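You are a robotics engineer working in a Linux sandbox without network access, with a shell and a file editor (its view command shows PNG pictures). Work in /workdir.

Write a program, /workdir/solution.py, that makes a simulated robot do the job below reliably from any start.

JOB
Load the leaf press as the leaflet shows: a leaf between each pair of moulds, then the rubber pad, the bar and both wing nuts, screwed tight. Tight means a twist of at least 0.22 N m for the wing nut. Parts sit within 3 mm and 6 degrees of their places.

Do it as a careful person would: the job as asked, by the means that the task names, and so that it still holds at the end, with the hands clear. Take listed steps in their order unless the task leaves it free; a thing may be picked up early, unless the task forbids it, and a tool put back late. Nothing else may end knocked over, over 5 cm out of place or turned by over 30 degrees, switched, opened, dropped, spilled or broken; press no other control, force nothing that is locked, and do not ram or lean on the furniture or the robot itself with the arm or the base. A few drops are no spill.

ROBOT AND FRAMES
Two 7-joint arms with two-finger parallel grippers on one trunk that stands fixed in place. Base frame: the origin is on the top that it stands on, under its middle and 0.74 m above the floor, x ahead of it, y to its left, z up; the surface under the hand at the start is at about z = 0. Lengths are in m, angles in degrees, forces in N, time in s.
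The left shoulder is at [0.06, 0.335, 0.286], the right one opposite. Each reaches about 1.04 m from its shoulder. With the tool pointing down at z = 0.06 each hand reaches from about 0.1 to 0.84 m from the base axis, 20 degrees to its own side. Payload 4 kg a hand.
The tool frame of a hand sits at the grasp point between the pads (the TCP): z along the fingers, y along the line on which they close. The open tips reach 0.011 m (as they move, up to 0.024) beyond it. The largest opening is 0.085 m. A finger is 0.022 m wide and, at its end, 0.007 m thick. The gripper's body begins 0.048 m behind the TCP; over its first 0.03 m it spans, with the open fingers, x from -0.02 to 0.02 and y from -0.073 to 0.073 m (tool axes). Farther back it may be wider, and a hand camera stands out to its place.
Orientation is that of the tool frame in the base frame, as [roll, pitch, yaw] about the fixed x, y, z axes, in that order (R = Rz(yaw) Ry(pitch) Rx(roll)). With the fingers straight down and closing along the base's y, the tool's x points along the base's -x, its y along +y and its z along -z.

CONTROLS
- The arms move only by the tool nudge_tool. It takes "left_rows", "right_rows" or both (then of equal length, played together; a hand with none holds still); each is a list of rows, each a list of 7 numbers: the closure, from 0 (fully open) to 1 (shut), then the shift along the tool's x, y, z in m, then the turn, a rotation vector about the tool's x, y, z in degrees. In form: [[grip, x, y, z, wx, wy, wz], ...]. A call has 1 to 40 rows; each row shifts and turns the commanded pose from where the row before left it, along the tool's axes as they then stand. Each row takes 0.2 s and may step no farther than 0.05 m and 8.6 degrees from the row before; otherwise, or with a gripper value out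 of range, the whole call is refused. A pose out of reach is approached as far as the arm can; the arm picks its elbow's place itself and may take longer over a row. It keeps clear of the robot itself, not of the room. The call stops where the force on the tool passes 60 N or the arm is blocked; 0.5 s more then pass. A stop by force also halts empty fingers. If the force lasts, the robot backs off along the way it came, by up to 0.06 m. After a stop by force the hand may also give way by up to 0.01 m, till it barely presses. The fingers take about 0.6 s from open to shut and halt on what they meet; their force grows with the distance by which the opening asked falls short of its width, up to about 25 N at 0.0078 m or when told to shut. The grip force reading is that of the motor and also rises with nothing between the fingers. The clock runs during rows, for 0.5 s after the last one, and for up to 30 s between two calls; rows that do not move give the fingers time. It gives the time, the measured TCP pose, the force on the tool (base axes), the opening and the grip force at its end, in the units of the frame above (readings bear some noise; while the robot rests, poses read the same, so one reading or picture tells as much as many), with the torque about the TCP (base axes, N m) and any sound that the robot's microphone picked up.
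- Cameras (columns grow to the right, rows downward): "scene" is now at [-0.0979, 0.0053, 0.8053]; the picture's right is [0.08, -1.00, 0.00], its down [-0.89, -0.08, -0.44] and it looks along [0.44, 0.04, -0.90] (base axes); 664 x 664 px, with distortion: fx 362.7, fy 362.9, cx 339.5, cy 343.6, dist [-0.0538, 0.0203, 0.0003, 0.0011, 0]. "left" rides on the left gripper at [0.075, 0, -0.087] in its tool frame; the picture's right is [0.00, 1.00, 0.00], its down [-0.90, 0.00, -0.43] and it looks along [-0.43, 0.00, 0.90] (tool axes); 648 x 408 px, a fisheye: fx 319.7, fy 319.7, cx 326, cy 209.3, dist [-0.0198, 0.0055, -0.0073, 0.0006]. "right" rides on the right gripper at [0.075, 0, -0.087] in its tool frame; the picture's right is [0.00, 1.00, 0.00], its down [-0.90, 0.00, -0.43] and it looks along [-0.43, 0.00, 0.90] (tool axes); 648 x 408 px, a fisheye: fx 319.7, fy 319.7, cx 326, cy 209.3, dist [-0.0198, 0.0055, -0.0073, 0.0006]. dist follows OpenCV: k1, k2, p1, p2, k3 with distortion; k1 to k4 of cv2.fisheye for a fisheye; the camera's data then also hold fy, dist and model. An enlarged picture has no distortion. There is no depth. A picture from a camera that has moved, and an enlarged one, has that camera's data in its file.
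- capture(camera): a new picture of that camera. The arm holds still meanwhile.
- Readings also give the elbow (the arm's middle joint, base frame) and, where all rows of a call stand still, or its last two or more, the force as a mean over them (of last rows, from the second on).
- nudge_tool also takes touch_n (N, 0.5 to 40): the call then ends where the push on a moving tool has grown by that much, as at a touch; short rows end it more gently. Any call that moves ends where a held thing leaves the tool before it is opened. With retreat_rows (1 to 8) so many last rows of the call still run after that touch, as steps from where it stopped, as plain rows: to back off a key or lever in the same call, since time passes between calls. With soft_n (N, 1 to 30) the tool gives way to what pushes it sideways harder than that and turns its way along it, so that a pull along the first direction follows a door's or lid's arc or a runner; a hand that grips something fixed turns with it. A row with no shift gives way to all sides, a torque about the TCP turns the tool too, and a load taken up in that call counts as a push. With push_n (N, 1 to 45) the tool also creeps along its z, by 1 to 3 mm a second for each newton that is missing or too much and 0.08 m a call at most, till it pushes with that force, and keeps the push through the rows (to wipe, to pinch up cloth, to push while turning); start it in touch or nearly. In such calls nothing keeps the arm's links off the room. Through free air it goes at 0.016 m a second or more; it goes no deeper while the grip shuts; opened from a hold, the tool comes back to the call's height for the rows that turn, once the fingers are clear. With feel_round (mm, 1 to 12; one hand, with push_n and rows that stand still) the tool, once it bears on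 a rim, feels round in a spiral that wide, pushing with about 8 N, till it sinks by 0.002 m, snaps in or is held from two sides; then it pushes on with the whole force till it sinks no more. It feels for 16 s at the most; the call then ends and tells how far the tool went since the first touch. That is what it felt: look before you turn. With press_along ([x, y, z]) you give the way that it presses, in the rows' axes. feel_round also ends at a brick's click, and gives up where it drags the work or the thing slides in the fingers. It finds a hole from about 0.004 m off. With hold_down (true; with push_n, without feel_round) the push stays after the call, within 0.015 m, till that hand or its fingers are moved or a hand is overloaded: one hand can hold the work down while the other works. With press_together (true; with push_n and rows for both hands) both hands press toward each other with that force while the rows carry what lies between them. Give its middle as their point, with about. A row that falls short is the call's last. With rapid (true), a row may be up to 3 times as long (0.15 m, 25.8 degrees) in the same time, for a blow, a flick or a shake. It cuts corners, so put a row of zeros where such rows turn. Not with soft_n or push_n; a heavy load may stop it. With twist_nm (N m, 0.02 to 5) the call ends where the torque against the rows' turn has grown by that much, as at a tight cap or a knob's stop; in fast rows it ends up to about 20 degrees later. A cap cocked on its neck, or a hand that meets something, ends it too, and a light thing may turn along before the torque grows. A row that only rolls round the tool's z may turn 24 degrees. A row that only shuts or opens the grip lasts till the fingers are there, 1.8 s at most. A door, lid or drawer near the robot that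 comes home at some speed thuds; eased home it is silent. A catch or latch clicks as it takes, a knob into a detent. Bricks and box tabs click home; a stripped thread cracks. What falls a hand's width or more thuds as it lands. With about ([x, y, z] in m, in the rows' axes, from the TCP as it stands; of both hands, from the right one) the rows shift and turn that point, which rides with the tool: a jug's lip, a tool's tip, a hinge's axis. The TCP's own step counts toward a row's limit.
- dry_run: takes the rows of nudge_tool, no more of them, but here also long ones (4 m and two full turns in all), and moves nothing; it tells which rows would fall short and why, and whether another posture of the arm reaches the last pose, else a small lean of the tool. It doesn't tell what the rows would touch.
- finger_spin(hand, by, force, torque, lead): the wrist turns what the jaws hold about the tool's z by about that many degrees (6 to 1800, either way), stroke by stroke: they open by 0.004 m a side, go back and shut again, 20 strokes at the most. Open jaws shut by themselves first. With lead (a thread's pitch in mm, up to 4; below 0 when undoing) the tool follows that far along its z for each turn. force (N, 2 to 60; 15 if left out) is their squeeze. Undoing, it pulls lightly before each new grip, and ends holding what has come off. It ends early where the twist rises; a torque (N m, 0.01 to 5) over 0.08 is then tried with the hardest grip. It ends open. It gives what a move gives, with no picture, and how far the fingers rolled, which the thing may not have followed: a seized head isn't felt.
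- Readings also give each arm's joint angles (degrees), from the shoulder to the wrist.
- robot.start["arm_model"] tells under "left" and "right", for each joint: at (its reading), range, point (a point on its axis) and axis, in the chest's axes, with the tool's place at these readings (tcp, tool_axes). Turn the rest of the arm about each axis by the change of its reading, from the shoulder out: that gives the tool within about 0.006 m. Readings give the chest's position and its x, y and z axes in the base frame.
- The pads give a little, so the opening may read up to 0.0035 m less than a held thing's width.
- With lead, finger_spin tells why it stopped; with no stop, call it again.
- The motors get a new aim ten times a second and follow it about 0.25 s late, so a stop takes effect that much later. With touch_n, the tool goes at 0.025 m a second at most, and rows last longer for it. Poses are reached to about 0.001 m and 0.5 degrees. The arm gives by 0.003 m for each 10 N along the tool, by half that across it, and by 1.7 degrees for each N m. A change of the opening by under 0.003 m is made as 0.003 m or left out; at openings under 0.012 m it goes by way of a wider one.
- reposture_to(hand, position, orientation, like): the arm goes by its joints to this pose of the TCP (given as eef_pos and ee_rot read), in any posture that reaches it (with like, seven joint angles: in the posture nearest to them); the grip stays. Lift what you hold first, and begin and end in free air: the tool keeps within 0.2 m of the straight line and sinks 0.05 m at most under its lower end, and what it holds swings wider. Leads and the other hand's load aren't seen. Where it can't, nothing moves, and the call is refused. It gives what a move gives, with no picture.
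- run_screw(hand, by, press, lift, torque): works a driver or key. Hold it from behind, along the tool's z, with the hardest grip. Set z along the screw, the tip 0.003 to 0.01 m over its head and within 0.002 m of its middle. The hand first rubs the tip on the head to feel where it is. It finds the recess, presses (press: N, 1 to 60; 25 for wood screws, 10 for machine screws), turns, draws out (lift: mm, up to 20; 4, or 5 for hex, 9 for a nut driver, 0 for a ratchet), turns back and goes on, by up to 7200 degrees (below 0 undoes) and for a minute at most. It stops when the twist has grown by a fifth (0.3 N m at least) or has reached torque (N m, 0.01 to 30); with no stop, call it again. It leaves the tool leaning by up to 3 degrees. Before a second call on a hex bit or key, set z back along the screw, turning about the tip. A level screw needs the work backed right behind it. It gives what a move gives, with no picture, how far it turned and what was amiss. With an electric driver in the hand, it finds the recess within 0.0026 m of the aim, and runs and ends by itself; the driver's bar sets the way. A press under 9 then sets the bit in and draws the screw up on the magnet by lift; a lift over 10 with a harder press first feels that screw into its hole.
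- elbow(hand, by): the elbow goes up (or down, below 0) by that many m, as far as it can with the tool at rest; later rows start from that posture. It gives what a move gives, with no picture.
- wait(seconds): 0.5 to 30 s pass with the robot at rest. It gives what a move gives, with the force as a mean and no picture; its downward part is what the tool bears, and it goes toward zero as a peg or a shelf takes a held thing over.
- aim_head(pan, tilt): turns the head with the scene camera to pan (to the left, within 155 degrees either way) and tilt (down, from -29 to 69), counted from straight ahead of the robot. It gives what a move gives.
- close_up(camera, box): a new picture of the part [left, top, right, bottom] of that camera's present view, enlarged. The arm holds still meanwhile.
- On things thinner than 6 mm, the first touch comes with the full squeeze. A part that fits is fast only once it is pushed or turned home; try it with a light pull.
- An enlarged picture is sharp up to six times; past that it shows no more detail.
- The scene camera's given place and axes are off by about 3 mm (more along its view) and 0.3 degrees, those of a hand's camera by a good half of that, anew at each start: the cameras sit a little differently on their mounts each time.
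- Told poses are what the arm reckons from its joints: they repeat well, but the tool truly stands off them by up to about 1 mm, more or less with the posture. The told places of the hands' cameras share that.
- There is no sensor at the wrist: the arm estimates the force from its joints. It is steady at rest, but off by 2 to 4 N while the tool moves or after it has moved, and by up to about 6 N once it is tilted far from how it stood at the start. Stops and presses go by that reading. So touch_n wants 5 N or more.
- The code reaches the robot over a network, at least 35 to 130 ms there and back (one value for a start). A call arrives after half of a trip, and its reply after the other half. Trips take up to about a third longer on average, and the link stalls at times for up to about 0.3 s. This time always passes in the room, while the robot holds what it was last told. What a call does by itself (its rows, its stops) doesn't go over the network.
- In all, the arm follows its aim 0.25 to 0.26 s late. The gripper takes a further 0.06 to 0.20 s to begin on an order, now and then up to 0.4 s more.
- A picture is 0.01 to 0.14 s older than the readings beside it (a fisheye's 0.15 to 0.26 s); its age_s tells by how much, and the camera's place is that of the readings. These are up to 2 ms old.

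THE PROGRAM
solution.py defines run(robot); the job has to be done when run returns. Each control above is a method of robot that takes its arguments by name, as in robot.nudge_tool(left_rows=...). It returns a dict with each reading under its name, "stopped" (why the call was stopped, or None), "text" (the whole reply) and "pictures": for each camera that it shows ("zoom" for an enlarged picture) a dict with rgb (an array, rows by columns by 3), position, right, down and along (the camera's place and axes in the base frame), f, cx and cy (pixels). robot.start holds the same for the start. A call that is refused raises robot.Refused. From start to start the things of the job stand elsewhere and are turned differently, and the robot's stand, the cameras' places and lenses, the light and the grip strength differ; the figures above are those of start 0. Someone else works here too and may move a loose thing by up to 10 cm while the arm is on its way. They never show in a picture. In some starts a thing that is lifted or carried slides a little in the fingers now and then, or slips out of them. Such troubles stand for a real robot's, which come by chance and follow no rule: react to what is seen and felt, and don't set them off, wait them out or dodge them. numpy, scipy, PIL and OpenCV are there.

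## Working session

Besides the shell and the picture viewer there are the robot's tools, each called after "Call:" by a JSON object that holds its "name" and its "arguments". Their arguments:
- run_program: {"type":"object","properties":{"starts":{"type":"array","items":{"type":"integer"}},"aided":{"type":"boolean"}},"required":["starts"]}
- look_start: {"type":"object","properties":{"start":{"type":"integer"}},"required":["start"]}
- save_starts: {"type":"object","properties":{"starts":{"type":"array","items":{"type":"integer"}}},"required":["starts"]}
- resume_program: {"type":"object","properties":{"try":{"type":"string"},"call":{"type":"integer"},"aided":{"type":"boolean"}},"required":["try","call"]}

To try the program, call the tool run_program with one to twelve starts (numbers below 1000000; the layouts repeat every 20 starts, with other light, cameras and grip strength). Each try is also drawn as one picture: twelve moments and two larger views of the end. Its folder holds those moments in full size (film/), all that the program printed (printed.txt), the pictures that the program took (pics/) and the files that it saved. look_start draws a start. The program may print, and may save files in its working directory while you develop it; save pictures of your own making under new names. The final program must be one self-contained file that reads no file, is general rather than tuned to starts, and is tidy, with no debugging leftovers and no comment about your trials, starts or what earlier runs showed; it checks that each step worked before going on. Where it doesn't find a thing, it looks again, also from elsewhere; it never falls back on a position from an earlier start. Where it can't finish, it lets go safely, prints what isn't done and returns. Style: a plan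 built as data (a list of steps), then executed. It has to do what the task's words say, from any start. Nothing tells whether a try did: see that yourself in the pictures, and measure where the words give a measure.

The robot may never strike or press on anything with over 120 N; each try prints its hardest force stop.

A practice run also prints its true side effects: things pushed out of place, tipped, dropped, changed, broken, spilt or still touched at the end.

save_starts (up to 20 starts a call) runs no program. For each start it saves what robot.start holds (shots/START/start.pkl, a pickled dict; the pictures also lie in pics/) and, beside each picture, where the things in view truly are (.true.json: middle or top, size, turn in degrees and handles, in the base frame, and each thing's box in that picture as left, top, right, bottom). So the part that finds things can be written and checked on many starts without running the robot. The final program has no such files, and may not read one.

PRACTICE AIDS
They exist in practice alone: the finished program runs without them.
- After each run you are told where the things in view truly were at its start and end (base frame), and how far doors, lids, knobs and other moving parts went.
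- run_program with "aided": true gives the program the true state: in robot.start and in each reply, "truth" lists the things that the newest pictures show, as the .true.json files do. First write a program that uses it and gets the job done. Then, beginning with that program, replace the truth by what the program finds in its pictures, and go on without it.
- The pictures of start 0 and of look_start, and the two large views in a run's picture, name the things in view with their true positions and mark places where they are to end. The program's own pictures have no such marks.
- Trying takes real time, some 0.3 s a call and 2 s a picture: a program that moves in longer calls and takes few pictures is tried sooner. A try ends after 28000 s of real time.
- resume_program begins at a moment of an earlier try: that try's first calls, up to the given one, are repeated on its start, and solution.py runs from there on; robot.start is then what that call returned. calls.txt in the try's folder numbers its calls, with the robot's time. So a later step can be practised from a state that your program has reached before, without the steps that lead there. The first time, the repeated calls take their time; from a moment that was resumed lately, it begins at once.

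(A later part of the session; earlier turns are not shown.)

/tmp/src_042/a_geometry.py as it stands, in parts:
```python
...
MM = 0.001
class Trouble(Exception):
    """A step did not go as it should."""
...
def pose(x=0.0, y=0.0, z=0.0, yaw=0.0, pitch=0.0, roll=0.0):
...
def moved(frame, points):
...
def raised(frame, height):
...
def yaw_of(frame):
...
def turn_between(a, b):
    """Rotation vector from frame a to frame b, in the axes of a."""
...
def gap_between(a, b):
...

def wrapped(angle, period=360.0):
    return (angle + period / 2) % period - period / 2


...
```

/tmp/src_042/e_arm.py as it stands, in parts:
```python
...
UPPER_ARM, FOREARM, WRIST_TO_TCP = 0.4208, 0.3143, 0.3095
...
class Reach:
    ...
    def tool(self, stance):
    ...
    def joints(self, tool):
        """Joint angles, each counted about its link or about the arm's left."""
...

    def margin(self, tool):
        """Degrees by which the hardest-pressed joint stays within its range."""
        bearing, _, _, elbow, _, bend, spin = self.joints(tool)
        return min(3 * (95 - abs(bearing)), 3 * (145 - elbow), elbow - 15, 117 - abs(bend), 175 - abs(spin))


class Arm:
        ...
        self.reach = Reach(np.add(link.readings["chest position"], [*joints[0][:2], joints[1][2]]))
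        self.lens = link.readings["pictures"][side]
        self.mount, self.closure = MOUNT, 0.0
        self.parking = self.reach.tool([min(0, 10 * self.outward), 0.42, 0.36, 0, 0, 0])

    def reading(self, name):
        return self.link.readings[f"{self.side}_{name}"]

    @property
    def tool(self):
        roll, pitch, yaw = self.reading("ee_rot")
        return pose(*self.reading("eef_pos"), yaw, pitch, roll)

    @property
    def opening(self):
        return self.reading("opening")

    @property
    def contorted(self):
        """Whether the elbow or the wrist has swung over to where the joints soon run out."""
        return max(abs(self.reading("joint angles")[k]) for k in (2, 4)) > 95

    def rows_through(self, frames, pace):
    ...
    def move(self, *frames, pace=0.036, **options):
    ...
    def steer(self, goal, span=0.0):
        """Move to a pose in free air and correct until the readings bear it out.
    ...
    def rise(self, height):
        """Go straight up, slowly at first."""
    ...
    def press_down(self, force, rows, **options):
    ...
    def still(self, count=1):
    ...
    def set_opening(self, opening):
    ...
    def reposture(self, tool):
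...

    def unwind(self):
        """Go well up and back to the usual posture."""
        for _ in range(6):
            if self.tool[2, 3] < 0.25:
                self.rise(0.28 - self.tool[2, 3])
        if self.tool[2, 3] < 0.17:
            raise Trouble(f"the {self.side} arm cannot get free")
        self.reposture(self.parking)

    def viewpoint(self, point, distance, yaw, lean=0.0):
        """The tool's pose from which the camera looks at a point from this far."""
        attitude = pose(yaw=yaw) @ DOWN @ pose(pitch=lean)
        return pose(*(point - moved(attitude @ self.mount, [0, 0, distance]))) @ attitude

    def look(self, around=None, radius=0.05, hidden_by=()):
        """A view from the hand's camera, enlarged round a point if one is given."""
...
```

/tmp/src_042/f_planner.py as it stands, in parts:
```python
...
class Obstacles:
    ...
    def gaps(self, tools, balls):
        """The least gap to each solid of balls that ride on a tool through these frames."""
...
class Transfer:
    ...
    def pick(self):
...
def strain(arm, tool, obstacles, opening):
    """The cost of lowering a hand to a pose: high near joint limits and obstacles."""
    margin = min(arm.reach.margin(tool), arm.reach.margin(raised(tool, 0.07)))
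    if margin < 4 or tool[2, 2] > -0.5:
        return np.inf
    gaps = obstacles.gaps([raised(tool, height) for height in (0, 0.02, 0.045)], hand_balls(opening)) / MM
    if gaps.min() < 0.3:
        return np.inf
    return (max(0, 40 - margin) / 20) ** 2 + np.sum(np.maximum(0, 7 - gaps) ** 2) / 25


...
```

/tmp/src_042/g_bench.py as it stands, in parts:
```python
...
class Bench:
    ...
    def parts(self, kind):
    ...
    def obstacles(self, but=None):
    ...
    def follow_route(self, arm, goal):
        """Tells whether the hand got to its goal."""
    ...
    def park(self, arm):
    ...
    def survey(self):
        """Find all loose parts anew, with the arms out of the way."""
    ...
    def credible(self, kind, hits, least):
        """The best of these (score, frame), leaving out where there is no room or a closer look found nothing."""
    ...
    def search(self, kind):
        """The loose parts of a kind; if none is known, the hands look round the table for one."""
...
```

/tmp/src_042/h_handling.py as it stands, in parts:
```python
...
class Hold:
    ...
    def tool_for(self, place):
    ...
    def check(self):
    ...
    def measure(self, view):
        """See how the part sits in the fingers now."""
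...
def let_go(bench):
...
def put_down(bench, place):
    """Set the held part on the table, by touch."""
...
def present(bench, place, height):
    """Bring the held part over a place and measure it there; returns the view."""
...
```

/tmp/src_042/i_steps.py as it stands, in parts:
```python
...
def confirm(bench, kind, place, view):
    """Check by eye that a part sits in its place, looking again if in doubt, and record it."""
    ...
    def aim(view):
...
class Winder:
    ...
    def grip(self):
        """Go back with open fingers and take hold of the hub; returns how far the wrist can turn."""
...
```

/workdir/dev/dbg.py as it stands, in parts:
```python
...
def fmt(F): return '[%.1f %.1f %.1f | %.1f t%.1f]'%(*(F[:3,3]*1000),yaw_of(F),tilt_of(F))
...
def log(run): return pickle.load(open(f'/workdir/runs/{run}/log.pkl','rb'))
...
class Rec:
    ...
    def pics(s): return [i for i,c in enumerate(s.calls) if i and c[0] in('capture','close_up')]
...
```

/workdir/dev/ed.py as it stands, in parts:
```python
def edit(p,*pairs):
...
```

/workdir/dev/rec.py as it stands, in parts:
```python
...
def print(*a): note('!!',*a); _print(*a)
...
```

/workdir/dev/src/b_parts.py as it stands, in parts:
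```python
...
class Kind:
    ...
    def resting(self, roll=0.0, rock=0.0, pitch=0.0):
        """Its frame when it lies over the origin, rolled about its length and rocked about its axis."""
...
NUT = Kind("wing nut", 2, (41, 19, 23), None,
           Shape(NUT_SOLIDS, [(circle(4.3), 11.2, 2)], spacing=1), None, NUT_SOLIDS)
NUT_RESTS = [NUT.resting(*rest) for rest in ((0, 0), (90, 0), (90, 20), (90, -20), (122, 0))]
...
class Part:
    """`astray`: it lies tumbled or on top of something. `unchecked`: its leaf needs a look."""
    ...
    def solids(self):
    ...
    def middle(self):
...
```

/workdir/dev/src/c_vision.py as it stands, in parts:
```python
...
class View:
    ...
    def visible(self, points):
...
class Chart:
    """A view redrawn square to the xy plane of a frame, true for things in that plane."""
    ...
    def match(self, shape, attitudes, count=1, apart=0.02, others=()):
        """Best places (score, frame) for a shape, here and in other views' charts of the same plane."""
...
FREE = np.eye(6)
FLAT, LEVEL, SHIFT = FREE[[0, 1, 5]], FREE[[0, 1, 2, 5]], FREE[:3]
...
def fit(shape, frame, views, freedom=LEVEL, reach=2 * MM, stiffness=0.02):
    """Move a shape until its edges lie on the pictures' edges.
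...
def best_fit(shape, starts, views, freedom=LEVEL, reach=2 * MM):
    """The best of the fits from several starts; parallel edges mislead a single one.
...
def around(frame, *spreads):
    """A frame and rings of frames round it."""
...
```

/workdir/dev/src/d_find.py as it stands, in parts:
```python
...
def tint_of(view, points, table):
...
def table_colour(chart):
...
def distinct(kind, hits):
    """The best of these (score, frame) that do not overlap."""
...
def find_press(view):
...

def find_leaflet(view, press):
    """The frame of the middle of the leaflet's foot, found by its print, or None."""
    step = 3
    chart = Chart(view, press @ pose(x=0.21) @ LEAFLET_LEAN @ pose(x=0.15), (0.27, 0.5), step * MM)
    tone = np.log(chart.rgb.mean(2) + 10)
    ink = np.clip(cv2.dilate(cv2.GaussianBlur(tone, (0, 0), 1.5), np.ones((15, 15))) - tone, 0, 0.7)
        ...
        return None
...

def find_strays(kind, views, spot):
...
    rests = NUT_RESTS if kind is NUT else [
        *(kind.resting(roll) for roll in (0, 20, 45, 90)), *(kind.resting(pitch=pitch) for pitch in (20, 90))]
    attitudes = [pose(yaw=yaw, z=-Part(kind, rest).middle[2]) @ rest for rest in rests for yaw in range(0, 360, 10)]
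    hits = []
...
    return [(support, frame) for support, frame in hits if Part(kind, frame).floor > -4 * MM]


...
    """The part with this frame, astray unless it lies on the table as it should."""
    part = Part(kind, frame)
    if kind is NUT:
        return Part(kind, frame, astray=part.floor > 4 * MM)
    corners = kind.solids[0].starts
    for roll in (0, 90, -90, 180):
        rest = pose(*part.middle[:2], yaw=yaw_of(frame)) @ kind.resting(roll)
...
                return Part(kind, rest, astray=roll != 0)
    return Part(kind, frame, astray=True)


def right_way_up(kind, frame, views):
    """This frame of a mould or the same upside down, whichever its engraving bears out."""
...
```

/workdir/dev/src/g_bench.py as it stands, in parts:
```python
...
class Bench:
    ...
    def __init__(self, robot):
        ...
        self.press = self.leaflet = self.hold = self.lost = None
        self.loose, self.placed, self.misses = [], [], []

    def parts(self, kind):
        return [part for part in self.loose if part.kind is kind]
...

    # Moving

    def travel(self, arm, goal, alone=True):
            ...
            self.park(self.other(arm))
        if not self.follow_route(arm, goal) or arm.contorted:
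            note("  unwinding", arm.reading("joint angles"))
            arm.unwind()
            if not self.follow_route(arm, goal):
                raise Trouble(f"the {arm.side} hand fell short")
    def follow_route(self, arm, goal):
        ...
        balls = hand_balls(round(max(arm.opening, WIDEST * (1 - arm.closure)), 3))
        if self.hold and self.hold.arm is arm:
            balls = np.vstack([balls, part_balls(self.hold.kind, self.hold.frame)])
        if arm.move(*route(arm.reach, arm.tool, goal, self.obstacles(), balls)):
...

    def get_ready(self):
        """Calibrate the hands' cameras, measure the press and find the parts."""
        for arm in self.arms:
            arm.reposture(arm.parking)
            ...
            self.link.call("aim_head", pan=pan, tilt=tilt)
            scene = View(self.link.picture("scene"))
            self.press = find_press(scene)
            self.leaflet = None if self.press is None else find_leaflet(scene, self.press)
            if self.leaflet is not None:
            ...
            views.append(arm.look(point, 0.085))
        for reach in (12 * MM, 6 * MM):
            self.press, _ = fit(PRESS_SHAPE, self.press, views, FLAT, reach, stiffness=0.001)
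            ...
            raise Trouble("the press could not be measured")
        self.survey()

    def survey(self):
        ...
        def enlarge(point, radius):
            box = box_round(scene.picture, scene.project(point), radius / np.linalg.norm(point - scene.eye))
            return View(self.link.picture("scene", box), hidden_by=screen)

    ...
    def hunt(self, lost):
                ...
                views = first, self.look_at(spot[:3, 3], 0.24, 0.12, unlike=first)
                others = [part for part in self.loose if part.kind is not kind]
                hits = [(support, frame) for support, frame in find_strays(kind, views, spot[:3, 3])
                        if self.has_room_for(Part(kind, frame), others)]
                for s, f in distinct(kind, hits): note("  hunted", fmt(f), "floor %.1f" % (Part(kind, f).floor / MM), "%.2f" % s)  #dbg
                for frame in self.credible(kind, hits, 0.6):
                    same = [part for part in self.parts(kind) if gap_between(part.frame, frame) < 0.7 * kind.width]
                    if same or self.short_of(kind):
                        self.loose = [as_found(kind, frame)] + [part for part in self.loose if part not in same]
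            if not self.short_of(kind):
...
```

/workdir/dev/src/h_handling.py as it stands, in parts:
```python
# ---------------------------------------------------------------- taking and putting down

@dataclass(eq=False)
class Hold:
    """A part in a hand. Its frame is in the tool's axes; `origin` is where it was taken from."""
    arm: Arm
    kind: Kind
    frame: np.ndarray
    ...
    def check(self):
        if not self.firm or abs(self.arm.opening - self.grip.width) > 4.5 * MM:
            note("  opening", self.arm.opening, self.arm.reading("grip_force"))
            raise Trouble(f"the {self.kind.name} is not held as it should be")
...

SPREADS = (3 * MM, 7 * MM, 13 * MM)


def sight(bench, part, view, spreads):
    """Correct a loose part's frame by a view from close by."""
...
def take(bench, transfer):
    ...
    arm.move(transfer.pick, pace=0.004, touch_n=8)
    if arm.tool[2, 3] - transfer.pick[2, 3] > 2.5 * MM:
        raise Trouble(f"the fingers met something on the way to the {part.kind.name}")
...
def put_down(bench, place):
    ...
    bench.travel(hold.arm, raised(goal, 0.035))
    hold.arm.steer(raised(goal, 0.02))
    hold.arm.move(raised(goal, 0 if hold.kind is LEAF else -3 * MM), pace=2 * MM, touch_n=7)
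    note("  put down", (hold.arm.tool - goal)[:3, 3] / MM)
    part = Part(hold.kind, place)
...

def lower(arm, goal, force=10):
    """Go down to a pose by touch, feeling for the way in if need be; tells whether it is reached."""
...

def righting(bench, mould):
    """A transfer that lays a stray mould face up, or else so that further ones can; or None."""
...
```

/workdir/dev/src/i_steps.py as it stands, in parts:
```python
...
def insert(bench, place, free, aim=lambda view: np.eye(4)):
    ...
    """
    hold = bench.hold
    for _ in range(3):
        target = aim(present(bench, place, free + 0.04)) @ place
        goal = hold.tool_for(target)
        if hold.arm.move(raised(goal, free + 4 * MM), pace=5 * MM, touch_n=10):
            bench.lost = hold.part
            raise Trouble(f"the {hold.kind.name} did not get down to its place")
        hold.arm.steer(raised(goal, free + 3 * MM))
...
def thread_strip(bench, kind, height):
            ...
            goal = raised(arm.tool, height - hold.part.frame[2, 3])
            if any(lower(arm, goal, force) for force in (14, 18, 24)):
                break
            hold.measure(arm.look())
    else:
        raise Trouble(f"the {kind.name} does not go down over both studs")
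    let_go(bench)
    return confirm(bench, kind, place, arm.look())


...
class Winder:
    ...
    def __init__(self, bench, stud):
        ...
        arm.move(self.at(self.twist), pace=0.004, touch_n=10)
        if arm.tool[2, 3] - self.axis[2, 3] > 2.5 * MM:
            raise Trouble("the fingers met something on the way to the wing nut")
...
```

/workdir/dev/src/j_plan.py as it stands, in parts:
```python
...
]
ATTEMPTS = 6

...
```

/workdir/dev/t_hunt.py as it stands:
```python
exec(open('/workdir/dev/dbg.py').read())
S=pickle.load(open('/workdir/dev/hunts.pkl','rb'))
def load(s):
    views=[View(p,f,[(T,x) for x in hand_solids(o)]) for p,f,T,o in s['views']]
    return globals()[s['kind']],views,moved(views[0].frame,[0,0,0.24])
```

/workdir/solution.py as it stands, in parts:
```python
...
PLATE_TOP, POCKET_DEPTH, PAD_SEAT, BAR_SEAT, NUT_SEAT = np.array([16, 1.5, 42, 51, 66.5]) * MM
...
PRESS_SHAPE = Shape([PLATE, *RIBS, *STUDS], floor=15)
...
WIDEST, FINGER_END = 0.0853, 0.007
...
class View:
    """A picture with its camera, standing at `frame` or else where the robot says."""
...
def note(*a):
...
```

```bash
cd /workdir
cat > /tmp/e.py <<'P'
exec(open('/workdir/dev/ed.py').read())
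edit('d_find.py',(("def find_strays(","def right_way_up"),'''def find_strays(kind, views, spot):
    """Moulds or nuts that two views show near a spot, however and on whatever they lie, as (support, frame)."""
    rests = NUT_RESTS if kind is NUT else [
        *(kind.resting(roll) for roll in (0, 20, 45, 90)), *(kind.resting(pitch=pitch) for pitch in (20, 90))]
    attitudes = [pose(yaw=yaw, z=-Part(kind, rest).middle[2]) @ rest for rest in rests for yaw in range(0, 360, 10)]
    hits = []
    for height in np.arange(6, 80 if kind is NUT else 60, 4) * MM:
        first, second = (Chart(view, pose(*spot[:2], height), 0.07 + kind.length / 2, kind.length / 40)
                         for view in views)
        for _, frame in first.match(kind.body, attitudes, 3, kind.width / 2, [second]):
            for reach in (kind.length / 16, 1.5 * MM):
                frame, support = fit(kind.body, frame, views, FREE, reach)
            if support > 0.55:
                hits.append((support, right_way_up(kind, frame, views)))
    return [(support, frame) for support, frame in hits if Part(kind, frame).floor > -4 * MM]


def as_found(kind, frame, views):
    """The part with this frame, astray unless it lies on the table as it should."""
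    part = Part(kind, frame)
    if kind is NUT:
        return Part(kind, frame, astray=part.floor > 4 * MM)
    corners = kind.solids[0].starts
    for roll in (0, 90, -90, 180):
        rest = pose(*part.middle[:2], yaw=yaw_of(frame)) @ kind.resting(roll)
        apart = np.linalg.norm(moved(rest, corners) - moved(frame, corners), axis=1).max()
        if apart < 10 * MM:
            rest, support = best_fit(kind.body, around(rest, 2 * MM), views, FLAT)
            if apart < 4 * MM or support > fit(kind.body, frame, views, FREE)[1] - 0.08:
                return Part(kind, rest, astray=roll != 0)
    return Part(kind, frame, astray=True)


'''))
P
python3 /tmp/e.py; cat > /tmp/a.py <<'P'
exec(open('/workdir/dev/t_hunt.py').read())
cv2.setNumThreads(1)
for i in map(int,sys.argv[1:]):
    s=S[i]; kind,views,spot=load(s); t=time.time(); H=find_strays(kind,views,spot); t=time.time()-t
    out=[]
    for su,f in distinct(kind,H):
        p=as_found(kind,f,views); per=[fit(kind.body,f,[v],SHIFT,1.5*MM)[1] for v in views]
        out.append('%s fl%.0f %.2f (%.2f %.2f)%s'%(fmt(p.frame),p.floor/MM,su,*per,' ASTRAY' if p.astray else ''))
    print(i,kind.name[:5],'%.0fs'%t,' '.join(out),flush=True)
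P
export OMP_NUM_THREADS=1 OPENBLAS_NUM_THREADS=1; (python3 /tmp/a.py 0 1 7 8 9 10 11 12 13 14 15 16 17 18 > /tmp/o1 2>&1 &) ; python3 /tmp/a.py 21 24 25 26 28 30 31 32 33 34 35 36 37 38 > /tmp/o2 2>&1; sleep 100; cat /tmp/o1 /tmp/o2 | cut -c1-260
```

```text
0 lower 18s [369.4 49.7 20.3 | -90.3 t163.9] fl-2 0.58 (0.73 0.44) ASTRAY [330.6 67.8 22.0 | 0.7 t180.0] fl0 0.55 (0.66 0.43) ASTRAY
1 wing  35s [338.3 -223.9 67.0 | 49.8 t0.5] fl67 0.82 (0.86 0.79) ASTRAY
7 lower 19s [369.0 195.6 0.0 | -3.6 t0.0] fl0 0.69 (0.82 0.71)
8 wing  39s [505.6 -345.7 14.5 | 174.2 t121.1] fl0 0.89 (0.91 0.87)
9 wing  38s [355.3 -288.0 15.5 | -69.0 t121.3] fl1 0.77 (0.88 0.76)
10 upper 20s [224.7 -320.7 0.0 | 8.9 t0.0] fl0 0.94 (0.98 0.94) [226.0 -401.9 0.0 | 92.4 t0.0] fl0 0.88 (0.93 0.96)
11 wing  38s [452.9 -293.4 9.4 | 12.7 t90.7] fl-0 0.88 (0.87 0.89)
12 wing  39s [525.9 -322.0 0.5 | 160.4 t0.3] fl0 0.82 (0.77 0.87)
13 upper 19s [378.9 -308.3 0.0 | 15.1 t0.0] fl0 0.75 (0.96 0.80)
14 wing  38s [561.6 -298.1 0.7 | 172.0 t0.5] fl1 0.79 (0.79 0.90) [582.3 -213.0 0.6 | 8.2 t1.1] fl0 0.78 (0.77 0.90)
15 wing  37s [532.8 -206.2 13.8 | 91.6 t121.6] fl-0 0.79 (0.83 0.83) [518.2 -291.8 6.0 | -76.1 t89.6] fl-4 0.62 (0.67 0.66)
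21 upper 18s [359.9 -328.8 0.0 | 29.7 t0.0] fl0 0.69 (0.84 0.84) [342.0 -239.1 29.1 | 0.1 t0.1] fl29 0.60 (0.58 0.65) ASTRAY
24 lower 18s [585.4 -49.5 37.7 | -96.7 t89.6] fl9 0.72 (0.81 0.66) ASTRAY [504.4 -49.2 34.4 | 0.3 t175.2] fl10 0.70 (0.84 0.75) ASTRAY
25 lower 19s [248.5 145.0 0.0 | 29.2 t0.0] fl0 0.85 (0.81 0.92)
26 lower 19s [338.6 23.0 16.2 | -180.0 t0.8] fl16 0.81 (0.88 0.89) ASTRAY [329.1 64.1 18.8 | 0.2 t170.9] fl-3 0.61 (0.61 0.60) ASTRAY
28 lower 18s 
30 lower 21s [338.2 18.6 27.1 | 0.2 t141.3] fl1 0.66 (0.68 0.63) ASTRAY [344.3 66.3 37.9 | 0.8 t164.8] fl14 0.59 (0.69 0.52) ASTRAY
31 lower 20s [385.4 275.5 21.3 | -135.6 t158.8] fl-0 0.68 (0.71 0.80) ASTRAY
32 lower 19s [385.5 275.6 21.4 | -135.8 t158.8] fl-0 0.70 (0.68 0.81) ASTRAY
33 lower 20s [515.8 144.5 59.1 | 90.2 t150.5] fl36 0.56 (0.57 0.58) ASTRAY
34 lower 19s [385.8 275.4 21.2 | -135.8 t159.3] fl-1 0.64 (0.61 0.88) ASTRAY
35 lower 18s 
36 lower 20s [338.6 23.2 16.2 | 180.0 t1.2] fl15 0.83 (0.89 0.98) ASTRAY [344.2 62.9 44.1 | 0.1 t84.3] fl22 0.61 (0.57 0.63) ASTRAY
37 lower 20s [338.4 18.6 28.7 | 0.1 t140.6] fl4 0.62 (0.65 0.64) ASTRAY [344.5 66.1 38.7 | 0.8 t164.7] fl15 0.58 (0.71 0.49) ASTRAY
38 upper 19s [207.9 -336.7 0.0 | 153.9 t0.0] fl0 0.87 (0.96 0.95)
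```

```bash
cd /workdir && cat > /tmp/e.py <<'P'
exec(open('/workdir/dev/ed.py').read())
edit('d_find.py',(("def find_strays(","def as_found"),'''def hue_share(kind, frame, view, table):
    """How much of a mould, lying any way, has its hue in a view."""
    shares = itertools.product(np.linspace(-0.42, 0.42, 7), np.linspace(-0.4, 0.4, 5), (0.3, 0.7))
    inside = moved(frame, np.array(list(shares)) * kind.size * MM)
    tints = np.array([tint_of(view, point[None], table) for point in inside])
    low, high = np.transpose(kind.tint)
    return np.mean(np.all((low < tints) & (tints < high) | [True, False, False], 1) | ~view.visible(inside))


def find_strays(kind, views, spot):
    """Moulds or nuts that two views show near a spot, however and on whatever they lie, as (support, frame)."""
    def charts(height):
        return [Chart(view, pose(*spot[:2], height), 0.07 + kind.length / 2, kind.length / 40) for view in views]

    rests = NUT_RESTS if kind is NUT else [
        *(kind.resting(roll) for roll in (0, 21, 45, 90)), *(kind.resting(pitch=pitch) for pitch in (20, 90))]
    starts = []
    for rest in rests:
        level, found = Part(kind, rest).middle[2], []
        attitudes = [pose(yaw=yaw, z=-level) @ rest for yaw in range(0, 360, 10)]
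        for floor in np.arange(0, 72 if kind is NUT else 46, 4.5) * MM:
            first, second = charts(floor + level)
            found += first.match(kind.body, attitudes, 3, kind.width / 2, [second])
        starts += found[:3] + sorted(found[3:], key=lambda hit: -hit[0])[:5]
    hits, tables = [], [table_colour(chart) for chart in charts(0.0)]
    for _, frame in starts:
        for reach in (kind.length / 16, 1.5 * MM):
            frame, support = fit(kind.body, frame, views, FREE, reach)
        if support > 0.55 and (kind is NUT or min(hue_share(kind, frame, *pair) for pair in zip(views, tables)) > HUE):
            hits.append((support, right_way_up(kind, frame, views)))
    return [(support, frame) for support, frame in hits if Part(kind, frame).floor > -4 * MM]


HUE = 0.0


'''))
P
python3 /tmp/e.py; cat > /tmp/a.py <<'P'
exec(open('/workdir/dev/t_hunt.py').read())
cv2.setNumThreads(1)
for i in map(int,sys.argv[1:]):
    s=S[i]; kind,views,spot=load(s); t=time.time(); H=find_strays(kind,views,spot); t=time.time()-t
    out=[]; tb=[table_colour(Chart(v,pose(*spot[:2]),0.11,0.002)) for v in views]
    for su,f in distinct(kind,H):
        p=as_found(kind,f,views); per=[hue_share(kind,f,v,c) if kind is not NUT else 0 for v,c in zip(views,tb)]
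        out.append('%s fl%.0f %.2f (%.2f %.2f)%s'%(fmt(p.frame),p.floor/MM,su,*per,' A' if p.astray else ''))
    print(i,kind.name[:5],'%.0fs'%t,' '.join(out),flush=True)
P
export OMP_NUM_THREADS=1 OPENBLAS_NUM_THREADS=1; python3 /tmp/a.py 0 1 7 9 10 13 15 17 18 21 38 > /tmp/o1 2>&1 & python3 /tmp/a.py 24 25 26 28 30 31 32 33 34 35 36 37 > /tmp/o2 2>&1; wait; cat /tmp/o1 /tmp/o2 | cut -c1-300
```

```text
0 lower 18s [383.1 137.1 0.0 | 161.7 t0.0] fl0 0.73 (1.00 1.00) [354.6 67.6 28.1 | -0.8 t164.1] fl-3 0.57 (0.07 0.10) A
1 wing  35s [338.3 -224.0 67.1 | 49.8 t0.4] fl67 0.82 (0.00 0.00) A
7 lower 19s [369.3 195.6 0.0 | -3.6 t0.0] fl0 0.84 (1.00 1.00)
9 wing  37s [355.3 -288.0 15.5 | -69.0 t121.3] fl1 0.77 (0.00 0.00)
10 upper 20s [224.7 -320.7 0.0 | 8.9 t0.0] fl0 0.94 (1.00 0.99) [226.0 -401.9 0.0 | 92.4 t0.0] fl0 0.88 (1.00 0.34)
13 upper 19s [320.5 -208.8 3.3 | 179.0 t4.8] fl-0 0.74 (0.86 1.00) A [378.9 -308.3 0.0 | 15.1 t0.0] fl0 0.68 (1.00 1.00)
15 wing  36s [532.8 -206.2 13.8 | 91.6 t121.6] fl-0 0.79 (0.00 0.00)
17 upper 18s [380.0 -429.8 0.0 | 14.1 t0.0] fl0 0.73 (1.00 1.00)
18 upper 20s [380.5 -429.6 0.0 | 14.2 t0.0] fl0 0.89 (0.99 0.26) [359.1 -328.1 0.0 | 29.9 t0.0] fl0 0.67 (0.99 1.00)
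21 upper 19s [379.5 -430.2 0.0 | 14.1 t0.0] fl0 0.81 (1.00 0.27) [359.9 -328.8 0.0 | 29.7 t0.0] fl0 0.76 (0.99 1.00)
38 upper 19s [207.9 -336.7 0.0 | 153.9 t0.0] fl0 0.87 (0.76 0.97)
24 lower 18s [504.7 -48.8 31.9 | 1.2 t178.2] fl9 0.71 (1.00 1.00) A [589.2 -51.8 22.0 | -99.0 t90.0] fl-0 0.64 (0.34 0.70) A
25 lower 18s [248.5 145.0 0.0 | 29.2 t0.0] fl0 0.85 (1.00 1.00)
26 lower 18s [329.1 64.0 18.8 | 0.2 t170.9] fl-3 0.61 (0.10 0.20) A
28 lower 18s [385.2 275.4 20.8 | -135.7 t159.4] fl-1 0.66 (1.00 1.00) A
30 lower 19s [338.8 17.0 22.8 | 0.6 t162.6] fl-1 0.66 (1.00 1.00) A [344.3 66.3 37.8 | 0.8 t164.9] fl14 0.59 (0.10 0.23) A
31 lower 19s [385.4 275.5 21.3 | -135.6 t158.8] fl-0 0.68 (1.00 1.00) A
32 lower 20s [385.5 275.6 21.4 | -135.8 t158.8] fl-0 0.70 (1.00 1.00) A
33 lower 19s 
34 lower 19s [385.2 275.2 20.7 | -135.5 t159.3] fl-1 0.65 (1.00 1.00) A
35 lower 18s 
36 lower 18s [338.8 17.3 23.5 | 0.2 t163.6] fl1 0.61 (1.00 1.00) A [331.1 65.5 22.0 | 0.1 t180.0] fl-0 0.59 (0.16 0.10) A
37 lower 20s [339.0 16.8 24.0 | 0.6 t162.8] fl1 0.65 (1.00 1.00) A [348.2 66.7 23.5 | 1.6 t164.7] fl-2 0.59 (0.10 0.14) A
```

```bash
cd /workdir && cat > /tmp/e.py <<'P'
exec(open('/workdir/dev/ed.py').read())
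edit('d_find.py',(("def hue_share(","def as_found"),'''def has_hue(kind, frame, view, table):
    """Whether a mould that lies any way round has its own hue nearly all over."""
    shares = itertools.product(np.linspace(-0.42, 0.42, 7), np.linspace(-0.4, 0.4, 5), (0.3, 0.7))
    inside = moved(frame, np.array(list(shares)) * kind.size * MM)
    hues = [tint_of(view, point[None], table)[1:] for point in inside[view.visible(inside)]]
    low, high = np.transpose(kind.tint[1:])
    return sum(np.all((low < hue) & (hue < high)) for hue in hues) > max(0.85 * len(hues), 25)


def find_strays(kind, views, spot, known):
    """Moulds or nuts that two views show near a spot, however and on whatever they lie, as (support, frame).

    The frames of known parts are tried too, so that these are not taken for something else.
    """
    def charts(height):
        return [Chart(view, pose(*spot[:2], height), 0.07 + kind.length / 2, kind.length / 40) for view in views]

    rests = NUT_RESTS if kind is NUT else [
        *(kind.resting(roll) for roll in (0, 21, 45, 90)), *(kind.resting(pitch=pitch) for pitch in (20, 90))]
    starts = list(known)
    for rest in rests:
        level, found = Part(kind, rest).middle[2], []
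        attitudes = [pose(yaw=yaw, z=-level) @ rest for yaw in range(0, 360, 10)]
        for floor in np.arange(0, 72 if kind is NUT else 46, 4.5) * MM:
            first, second = charts(floor + level)
            found += first.match(kind.body, attitudes, 3, kind.width / 2, [second])
        starts += [frame for _, frame in found[:3] + sorted(found[3:], key=lambda hit: -hit[0])[:5]]
    hits, tables = [], [table_colour(chart) for chart in charts(0.0)]
    for frame in starts:
        for reach in (kind.length / 16, 1.5 * MM):
            frame, support = fit(kind.body, frame, views, FREE, reach)
        if support > 0.55 and (kind is NUT or any(has_hue(kind, frame, *pair) for pair in zip(views, tables))):
            hits.append((support, right_way_up(kind, frame, views)))
    return [(support, frame) for support, frame in distinct(kind, hits)
            if Part(kind, frame).floor > -4 * MM and gap_between(frame, pose(*spot)) < 0.1]


'''),
('''def find_leaflet(view, press):''','''def measure_press(rough, views):
    """The press's frame by two views from close by, or None."""
    first, second = (Chart(view, raised(rough, PLATE_TOP), (0.08, 0.2), MM) for view in views)
    attitudes = [pose(z=-PLATE_TOP, yaw=yaw) for yaw in np.arange(-3, 3.1, 0.5)]
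    starts = [frame for _, frame in first.match(PRESS_SHAPE, attitudes, 4, 3 * MM, [second])]
    frame, _ = best_fit(PRESS_SHAPE, starts, views, FLAT)
    frame, support = best_fit(PRESS_SHAPE, around(frame, 1.5 * MM), views, FLAT)
    note("  press", fmt(frame), "%.2f" % support, fmt(rough))
    return frame if support > 0.5 else None


def find_leaflet(view, press):'''))
edit('g_bench.py',
("""        self.loose, self.placed, self.misses = [], [], []
""","""        self.loose, self.placed, self.misses = [], [], []
        self.scene_error = np.zeros(3)
"""),
("""        if not self.follow_route(arm, goal) or arm.contorted:
            note("  unwinding", arm.reading("joint angles"))
            arm.unwind()
""","""        if not self.follow_route(arm, goal) or (arm.contorted and not self.held_by(arm)):
            note("  unwinding", arm.reading("joint angles"))
            arm.get_clear()
            if self.held_by(arm):
                self.hold.check()
            arm.reposture(arm.parking)
"""),
("        if self.hold and self.hold.arm is arm:\n","        if self.held_by(arm):\n"),
("""    # Moving
""","""    def held_by(self, arm):
        return self.hold is not None and self.hold.arm is arm

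    # Moving
"""),
("""    def get_ready(self):
        \"\"\"Calibrate the hands' cameras, measure the press and find the parts.\"\"\"
""","""    def overview(self, box=None, hidden_by=()):
        \"\"\"A view from the head, less the error that it showed for the press.\"\"\"
        picture = self.link.picture("scene", box)
        return View({**picture, "position": picture["position"] - self.scene_error}, hidden_by=hidden_by)

    def get_ready(self):
        \"\"\"Calibrate the cameras, measure the press and find the parts.\"\"\"
"""),
("""            scene = View(self.link.picture("scene"))
            self.press = find_press(scene)
""","""            scene = self.overview()
            self.press = find_press(scene)
"""),
(("        for reach in (12 * MM, 6 * MM):","        self.survey()"),"""        press = measure_press(self.press, views)
        if press is None:
            raise Trouble("the press could not be measured")
        self.scene_error += (self.press - press)[:3, 3]
        self.press = press
"""),
("""        scene = View(self.link.picture("scene"))
        leaflet""","""        scene = self.overview()
        leaflet"""),
("""            return View(self.link.picture("scene", box), hidden_by=screen)""","""            return self.overview(box, screen)"""),
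("""                others = [part for part in self.loose if part.kind is not kind]
                hits = [(support, frame) for support, frame in find_strays(kind, views, spot[:3, 3])
""","""                known = [part.frame for part in self.placed + self.loose if part.kind is kind]
                others = [part for part in self.loose if part.kind is not kind]
                hits = [(support, frame) for support, frame in find_strays(kind, views, spot[:3, 3], known)
"""),
("self.credible(kind, hits, 0.6):","self.credible(kind, hits, 0.62 if kind is NUT else 0.57):"),
("as_found(kind, frame)]","as_found(kind, frame, views)]"),
)
edit('e_arm.py',
(('    def unwind(self):','    def viewpoint'),'''    def get_clear(self):
        """Go well up, to where the arm can change its posture."""
        for _ in range(6):
            if self.tool[2, 3] < 0.25:
                self.rise(0.28 - self.tool[2, 3])
        if self.tool[2, 3] < 0.17:
            raise Trouble(f"the {self.side} arm cannot get free")

'''),
('''    def margin(self, tool):''','''    def elbow(self, tool):
        """About where the elbow goes: the arm swings it sideways to help the last joint."""
        bearing, lift, *_, spin = self.joints(tool)
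        return self.shoulder + moved(pose(yaw=bearing, pitch=lift), [0, 0, UPPER_ARM]) + [0, 0.85 * MM * spin, 0]

    def margin(self, tool):'''))
edit('f_planner.py',
("""    if gaps.min() < 0.3:
        return np.inf
""","""    if gaps.min() < 0.3 or obstacles.gaps([np.eye(4)], np.array([[*arm.reach.elbow(tool), 0.08]])).min() < 0:
        return np.inf
"""))
edit('h_handling.py',
('''    @property
    def shape(self):
        """The rubber''','''    @property
    def square(self):
        return self.firm and abs(self.arm.opening - self.grip.width) < 4.5 * MM

    @property
    def shape(self):
        """The rubber'''),
("        if not self.firm or abs(self.arm.opening - self.grip.width) > 4.5 * MM:\n","        if not self.square:\n"),
("""    hold.arm.steer(raised(goal, 0.02))
""","""    hold.arm.steer(raised(goal, 0.02))
    hold.check()
"""),
(("def lower(arm, goal, force=10):","def righting"),'''def sink(arm, goal, force=10):
    """Go down toward a pose by touch."""
    arm.move(raised(goal, -3 * MM), pace=1.5 * MM, touch_n=force - 1)
    note("  lowered", bool(arm.link.readings["stopped"]), (arm.tool - goal)[:3, 3] / MM, arm.reading("ft_force"))


def feel_in(arm, goal, force=10):
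    """Feel for the way in, unless the hand is down at the pose; tells whether it gets there."""
    if height_over(arm.tool, goal) > SEATED:
        arm.press_down(force, arm.still(2), feel_round=4)
        note("  felt", arm.link.readings["stopped"], (arm.tool - goal)[:3, 3] / MM, arm.reading("ft_force"))
    return height_over(arm.tool, goal) < SEATED + 0.6 * MM


def clear_hands(bench):
    """Put back what is still held, or right down if it is held badly, and park both hands."""
    hold = bench.hold
    if hold and not hold.square:
        if hold.firm:
            hold.arm.move(raised(hold.arm.tool, -hold.part.floor), pace=3 * MM, touch_n=6)
        bench.lost, bench.hold = hold.part, None
    for arm in bench.arms:
        if not bench.held_by(arm):
            arm.set_opening(min(arm.opening + 4 * MM, WIDEST))
        arm.rise(max(0.16 - arm.tool[2, 3], 0.0))
    if bench.hold:
        put_down(bench, hold.origin)
    if bench.leaflet is not None:
        for arm in bench.arms:
            bench.park(arm)


'''),
("""SPREADS = (3 * MM, 7 * MM, 13 * MM)


""",""),
("""# ---------------------------------------------------------------- taking and putting down

""","""# ---------------------------------------------------------------- taking and putting down

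SPREADS = (3 * MM, 7 * MM, 13 * MM)  # how far round its last known place a part is looked for
SEATED = 1.6 * MM  # a hand that stops higher than this over its goal has met something


"""),
("arm.tool[2, 3] - transfer.pick[2, 3] > 2.5 * MM","height_over(arm.tool, transfer.pick) > 2.5 * MM"))
edit('a_geometry.py',('''def wrapped(''','''def height_over(a, b):
    return a[2, 3] - b[2, 3]


def wrapped('''))
edit('i_steps.py',
(("""    hold = bench.hold
    for _ in range(3):
        target""","    bench.lost = hold.part\n    raise Trouble(f\"the {hold.kind.name} does not go into"),"""    hold, arm = bench.hold, bench.hold.arm
    for _ in range(3):
        target = aim(present(bench, place, free + 0.04)) @ place
        goal = hold.tool_for(target)
        if not arm.move(raised(goal, free + 4 * MM), pace=5 * MM, touch_n=10):
            arm.steer(raised(goal, free + 3 * MM))
            sink(arm, goal)
        if height_over(arm.tool, goal) > SEATED:  # it may have slid in the fingers
            hold.measure(arm.look(hold.part.middle, hold.kind.length / 2 + 0.04))
            goal = hold.tool_for(target)
        in_line = gap_between(arm.tool, goal) < 3 * MM and np.linalg.norm(turn_between(arm.tool, goal)) < 6
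        if in_line and height_over(arm.tool, goal) < free + 2 * MM and feel_in(arm, goal):
            hold.check()
            let_go(bench)
            return target
        arm.rise(0.03)
"""),
("""            if any(lower(arm, goal, force) for force in (14, 18, 24)):
                break
            hold.measure(arm.look())
    else:
        raise Trouble(f"the {kind.name} does not go down over both studs")
    let_go(bench)
    return confirm(bench, kind, place, arm.look())
""","""            for force in (14, 18, 24):
                sink(arm, goal, force)
                if feel_in(arm, goal, force):
                    let_go(bench)
                    return confirm(bench, kind, place, arm.look())
            hold.measure(arm.look())
    raise Trouble(f"the {kind.name} does not go down over both studs")
"""),
("arm.tool[2, 3] - self.axis[2, 3] > 2.5 * MM","height_over(arm.tool, self.axis) > 2.5 * MM"))
edit('j_plan.py',("ATTEMPTS = 6","ATTEMPTS = 9"))
P
python3 /tmp/e.py && dev/build.sh && python3 dev/lint.py; grep -n "lower(\|unwind" dev/src/*; awk 'length>120{print FNR": "length}' solution.py; grep -c felt runs/04[12]*/log.txt | tr '\n' ' '; grep -h -B3 felt runs/04[12]*/log.txt | grep lowered | cut -c1-70 | head -30
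```

```text
2054 solution.py
unused def run
dev/src/g_bench.py:67:            note("  unwinding", arm.reading("joint angles"))
runs/041_start61/log.txt:4 runs/041_start62/log.txt:2 runs/041_start63/log.txt:2 runs/041_start64/log.txt:1 runs/041_start65/log.txt:2 runs/041_start66/log.txt:1 runs/041_start67/log.txt:2 runs/041_start68/log.txt:4 runs/041_start69/log.txt:1 runs/041_start70/log.txt:3 runs/042_start71/log.txt:0 runs/042_start72/log.txt:3 runs/042_start73/log.txt:0 runs/042_start74/log.txt:2 runs/042_start75/log.txt:2 runs/042_start76/log.txt:3 runs/042_start77/log.txt:2 runs/042_start78/log.txt:1 runs/042_start79/log.txt:1 runs/042_start80/log.txt:1 345   lowered True [ 0.7   0.3  11.31] [-1.1, 2.4, -1.1]
410   lowered True [-0.3   0.2  11.73] [-0.6, 1.4, -5.5]
437   lowered True [ 0.34 -0.55  9.88] [-0.3, -0.7, 0.2]
539   lowered True [-0.13 -0.49  2.55] [-1.0, 0.6, -0.3]
363   lowered True [-0.6   0.3  20.73] [-0.4, -0.6, 1.7]
399   lowered True [ 0.   -0.4   6.39] [-1.0, -0.1, -4.6]
380   lowered True [-0.3   0.4   9.58] [-0.6, -1.4, 1.0]
418   lowered True [0.3  0.2  6.05] [1.2, 0.3, -2.9]
351   lowered True [ 0.2  -0.1  21.11] [-1.0, 0.5, 1.1]
403   lowered True [0.4 0.1 9.2] [-0.7, -1.3, -0.3]
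442   lowered True [-0.2  -0.4  10.78] [-2.3, -0.5, -4.0]
329   lowered True [ 0.5   0.2  20.27] [-1.1, 0.5, -1.6]
111   lowered True [-0.13  0.26  4.12] [2.1, -1.7, -1.1]
331   lowered True [0.5  0.   9.49] [0.9, 1.0, -0.9]
341   lowered True [ 0.3   0.5  12.51] [1.9, -2.7, 3.5]
343   lowered False [-1.4   1.5   3.71] [-4.7, 2.3, 17.7]
345   lowered False [-0.2  -0.3   2.81] [-4.6, -0.8, 22.9]
416   lowered True [ 0.47 -0.51 10.3 ] [0.5, -0.1, -0.1]
395   lowered True [ 0.1   0.1  10.85] [1.2, 1.5, 1.2]
360   lowered False [0.64 0.18 1.7 ] [0.2, -0.2, 0.9]
425   lowered True [ 0.3   0.6  17.35] [1.1, 1.4, 0.0]
466   lowered True [0.2  0.   6.21] [0.7, -1.4, -5.4]
355   lowered True [ 0.1  -0.2  20.82] [-0.6, 0.6, 1.1]
397   lowered True [-0.1   0.6  12.02] [-0.6, -1.0, -4.1]
428   lowered True [ 0.93 -0.49 11.21] [-0.5, -0.9, 1.3]
401   lowered True [ 0.4  -0.7  10.11] [-0.2, -0.7, 2.8]
470   lowered True [-0.4   0.2   6.48] [0.9, 1.3, -5.5]
347   lowered True [-0.3   0.5  17.07] [-2.3, 1.9, 2.0]
379   lowered True [-0.1   0.1  11.98] [-0.6, 0.3, -4.5]
546   lowered True [-0.2   0.1  16.18] [-0.6, 1.7, 2.1]
```

```bash
cd /workdir && cat > /tmp/a.py <<'P'
exec(open('/workdir/dev/dbg.py').read())
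import re
def note(*a): print(*a,end=' ')
for d in sorted(glob.glob('runs/04[12]_*')+glob.glob('runs/036_*')):
    run=d.split('/')[-1]; R=Rec(run); P=R.pics(); i=[k for k,p in enumerate(P) if R.calls[p][1]['camera']=='scene'][0]
    pr=find_press(R.view(P[i])); t=time.time(); print(run[-2:],end=''); F=measure_press(pr,[R.view(P[i+1]),R.view(P[i+2])])
    print(re.search(r'press (\[.*)',open(d+'/log.txt').read())[1],'%.1fs'%(time.time()-t))
P
python3 /tmp/a.py
```

```text
50  press [338.4 23.7 0.0 | 0.0 t0.0] 0.73 [328.6 25.3 0.0 | -0.0 t0.0] [338.4 23.7 0.0 | 0.0 t0.0] 0.73 7.4s
51  press [338.0 23.5 0.0 | -0.0 t0.0] 0.67 [334.1 26.4 0.0 | -0.0 t0.0] [338.0 23.4 0.0 | -0.0 t0.0] 0.68 7.4s
52  press [338.2 23.8 0.0 | -0.2 t0.0] 0.76 [342.1 25.5 0.0 | -0.8 t0.0] [338.2 23.8 0.0 | -0.2 t0.0] 0.76 7.9s
53  press [338.4 -75.9 0.0 | 0.0 t0.0] 0.70 [328.5 -74.8 0.0 | 0.2 t0.0] [338.4 -75.8 0.0 | 0.0 t0.0] 0.71 7.9s
54  press [338.6 24.3 -0.0 | 0.1 t0.0] 0.65 [342.8 23.6 0.0 | 0.0 t0.0] [338.6 24.4 0.0 | 0.2 t0.0] 0.65 7.8s
55  press [338.1 74.3 0.0 | -0.0 t0.0] 0.73 [332.1 73.8 0.0 | 0.1 t0.0] [338.0 74.3 0.0 | -0.0 t0.0] 0.72 8.0s
56  press [338.0 -75.4 0.0 | 0.0 t0.0] 0.67 [333.9 -71.9 0.0 | -0.1 t0.0] [338.0 -75.4 0.0 | 0.0 t0.0] 0.67 8.4s
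58  press [337.8 -76.4 0.0 | 0.1 t0.0] 0.77 [334.9 -75.8 0.0 | -0.0 t0.0] [337.8 -76.4 0.0 | 0.1 t0.0] 0.77 8.0s
59  press [337.9 -76.1 0.0 | 0.1 t0.0] 0.64 [336.7 -78.9 0.0 | 0.2 t0.0] [337.9 -75.9 0.0 | 0.1 t0.0] 0.64 8.0s
60  press [338.2 24.0 0.0 | 0.0 t0.0] 0.77 [331.7 23.3 0.0 | -0.1 t0.0] [338.2 24.0 0.0 | 0.0 t0.0] 0.76 8.3s
61  press [337.4 -75.4 0.0 | 0.0 t0.0] 0.78 [334.3 -79.4 0.0 | 0.3 t0.0] [337.4 -75.4 0.0 | 0.0 t0.0] 0.78 8.2s
62  press [288.0 74.0 0.0 | -0.0 t0.0] 0.73 [292.2 75.5 0.0 | 0.3 t0.0] [288.1 74.1 0.0 | -0.0 t0.0] 0.73 8.1s
63  press [337.8 -76.1 0.0 | -0.0 t0.0] 0.74 [339.7 -78.7 0.0 | -0.0 t0.0] [337.8 -76.1 0.0 | -0.0 t0.0] 0.74 7.6s
64  press [337.7 -75.3 0.0 | 0.1 t0.0] 0.70 [334.2 -73.0 0.0 | -0.3 t0.0] [337.7 -75.3 0.0 | 0.1 t0.0] 0.72 8.7s
65  press [338.3 23.4 0.0 | 0.1 t0.0] 0.69 [335.5 28.8 0.0 | 0.0 t0.0] [338.3 23.4 0.0 | 0.1 t0.0] 0.69 8.6s
66  press [337.9 -76.2 0.0 | 0.1 t0.0] 0.72 [340.9 -79.6 0.0 | -0.2 t0.0] [337.9 -76.2 0.0 | 0.1 t0.0] 0.73 7.3s
67  press [337.8 -25.4 0.0 | 0.1 t0.0] 0.69 [335.2 -23.4 0.0 | 0.4 t0.0] [337.8 -25.4 0.0 | 0.1 t0.0] 0.69 8.0s
68  press [287.2 24.6 -0.0 | 0.0 t0.0] 0.74 [281.4 33.2 0.0 | -0.2 t0.0] [287.2 24.6 0.0 | 0.0 t0.0] 0.75 7.7s
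69  press [338.2 24.2 0.0 | -0.0 t0.0] 0.81 [335.8 30.6 0.0 | -0.2 t0.0] [338.2 24.2 0.0 | -0.0 t0.0] 0.81 8.1s
70  press [338.4 24.4 0.0 | 0.1 t0.0] 0.73 [334.0 23.8 0.0 | 0.1 t0.0] [338.3 24.4 0.0 | 0.1 t0.0] 0.73 8.1s
71  press [337.9 23.6 0.0 | -0.1 t0.0] 0.76 [331.9 34.9 0.0 | -0.0 t0.0] [337.8 33.6 0.0 | 0.2 t0.0] 0.35 8.2s
72  press [338.4 23.8 0.0 | -0.1 t0.0] 0.69 [337.9 26.0 0.0 | -0.0 t0.0] [338.4 23.9 0.0 | -0.0 t0.0] 0.69 7.6s
73  press [337.6 -75.8 0.0 | -0.0 t0.0] 0.68 [342.5 -76.6 0.0 | 0.0 t0.0] [337.6 -75.8 0.0 | -0.0 t0.0] 0.68 7.7s
74  press [338.3 22.6 0.0 | -0.2 t0.0] 0.63 [335.9 22.8 0.0 | -0.1 t0.0] [338.3 22.6 0.0 | -0.2 t0.0] 0.63 8.6s
75  press [338.3 73.7 0.0 | 0.1 t0.0] 0.67 [337.1 70.4 0.0 | -0.2 t0.0] [338.3 73.3 0.0 | -0.0 t0.0] 0.67 8.7s
76  press [338.3 -76.2 0.0 | 0.1 t0.0] 0.77 [334.8 -72.2 0.0 | -0.2 t0.0] [338.3 -76.2 0.0 | 0.1 t0.0] 0.77 8.5s
77  press [288.1 24.0 0.0 | 0.2 t0.0] 0.72 [290.1 30.4 0.0 | 0.3 t0.0] [288.1 24.1 0.0 | 0.2 t0.0] 0.70 8.3s
78  press [337.9 -75.4 0.0 | 0.1 t0.0] 0.67 [333.7 -80.1 0.0 | -0.1 t0.0] [337.9 -75.4 0.0 | 0.1 t0.0] 0.67 8.5s
79  press [337.9 -76.3 0.0 | -0.1 t0.0] 0.71 [338.4 -76.6 0.0 | -0.0 t0.0] [337.9 -76.3 0.0 | -0.1 t0.0] 0.72 8.6s
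80  press [337.8 24.3 0.0 | -0.0 t0.0] 0.72 [332.1 24.7 0.0 | -0.0 t0.0] [337.8 24.3 0.0 | -0.0 t0.0] 0.72 8.4s
```

```bash
cd /workdir && cat > /tmp/a.py <<'P'
exec(open('/workdir/dev/dbg.py').read())
import re
for d in sorted(glob.glob('runs/04[12]_*')+glob.glob('runs/036_*')):
    run=d.split('/')[-1]; R=Rec(run); P=R.pics(); i=[k for k,p in enumerate(P) if R.calls[p][1]['camera']=='scene'][0]
    pr=find_press(R.view(P[i])); L=open(d+'/log.txt').read()
    m=re.search(r'press \[(\S+) (\S+)',L); e=np.array([float(m[1]),float(m[2])])-pr[:2,3]*1000
    out=[]
    for name in ('seat lower mould \d','put on upper mould \d','put on the rubber pad','put on the bar'):
        C=[]
        for m in re.finditer(name+r'\n.*grip.*\| (\S+) t.*\n.*sighted \[(\S+) (\S+)',L):
            C.append(moved(pose(yaw=float(m[1])),[float(m[2]),float(m[3]),0])[:2])
        out.append(np.round(np.median(C,0)) if C else None)
    print(run[-2:],np.round(e),*out)
P
python3 /tmp/a.py 2>/dev/null
```

```text
50 [10. -2.] [-1. -1.] [ 6. -1.] [ 6. -1.] [ 9. 12.]
51 [ 4. -3.] [-1. -0.] [ 2. -2.] [ 2. -3.] [5. 8.]
52 [-4. -2.] [-2. -3.] [-5.  0.] [-3. -4.] [-6. -2.]
53 [10. -1.] [-1. -2.] [ 1. -0.] [5. 2.] [11. 18.]
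54 [-4.  1.] [-1. -0.] [-5.  3.] [-1.  0.] None
55 [6. 1.] [-1. -3.] [1. 1.] [4. 0.] [12.  0.]
56 [ 4. -3.] [-1. -0.] [-1. -3.] [ 1. -3.] [ 2. -6.]
58 [ 3. -1.] [-1.  1.] [1. 2.] [2. 2.] [ 6. 10.]
59 [1. 3.] [-1. -0.] [-3.  4.] [-2.  5.] [4. 2.]
60 [6. 1.] [-1.  1.] [2. 1.] [3. 0.] None
61 [3. 4.] [-2. -1.] [-1.  1.] [-2.  5.] [-2.  2.]
62 [-4. -1.] [-1. -2.] [-4. -0.] [-4. -2.] [-6. -1.]
63 [-2.  3.] [-1. -0.] [-0. -0.] [-1.  5.] [-2.  3.]
64 [ 4. -2.] [1. 0.] [ 0. -1.] [ 1. -2.] [ 2. -4.]
65 [ 3. -5.] [-1.  1.] [-1. -5.] [-0. -6.] [-1. -6.]
66 [-3.  3.] [-1.  2.] [-0. -0.] [-3.  5.] [-4.  6.]
67 [ 3. -2.] [-2. -0.] [1. 0.] [ 1. -4.] [-0. -1.]
68 [ 6. -9.] [-2. -2.] [  4. -10.] [4. 1.] [ 4. 11.]
69 [ 2. -6.] [-1. -1.] [-4. -5.] [-3. -7.] [-4.  2.]
70 [4. 1.] [-1.  0.] [1. 0.] [1. 1.] [ 2. -0.]
71 [ 6. -1.] None None None None
72 [ 1. -2.] [-1. -1.] [-2. -1.] [-1. -3.] [-2. -1.]
73 [-5.  1.] [ 0. -2.] [-4.  2.] [-6.  2.] [-9. 22.]
74 [ 2. -0.] [-1. -1.] [1. 4.] [ 2. -1.] [-1.  0.]
75 [1. 3.] [-2. -0.] [-5.  6.] [-3.  2.] [-5.  3.]
76 [ 3. -4.] [-1.  0.] [ 0. -0.] [ 1. -2.] [ 3. -3.]
77 [-2. -6.] [-1.  0.] [-8. -5.] [-5. -5.] [-8.  3.]
78 [4. 5.] [-1. -1.] None None None
79 [-1.  0.] [-1. -1.] [-2.  1.] [-2.  1.] [-3. -0.]
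80 [ 6. -0.] [-0. -1.] [0. 0.] [2. 1.] [ 1. -2.]
```

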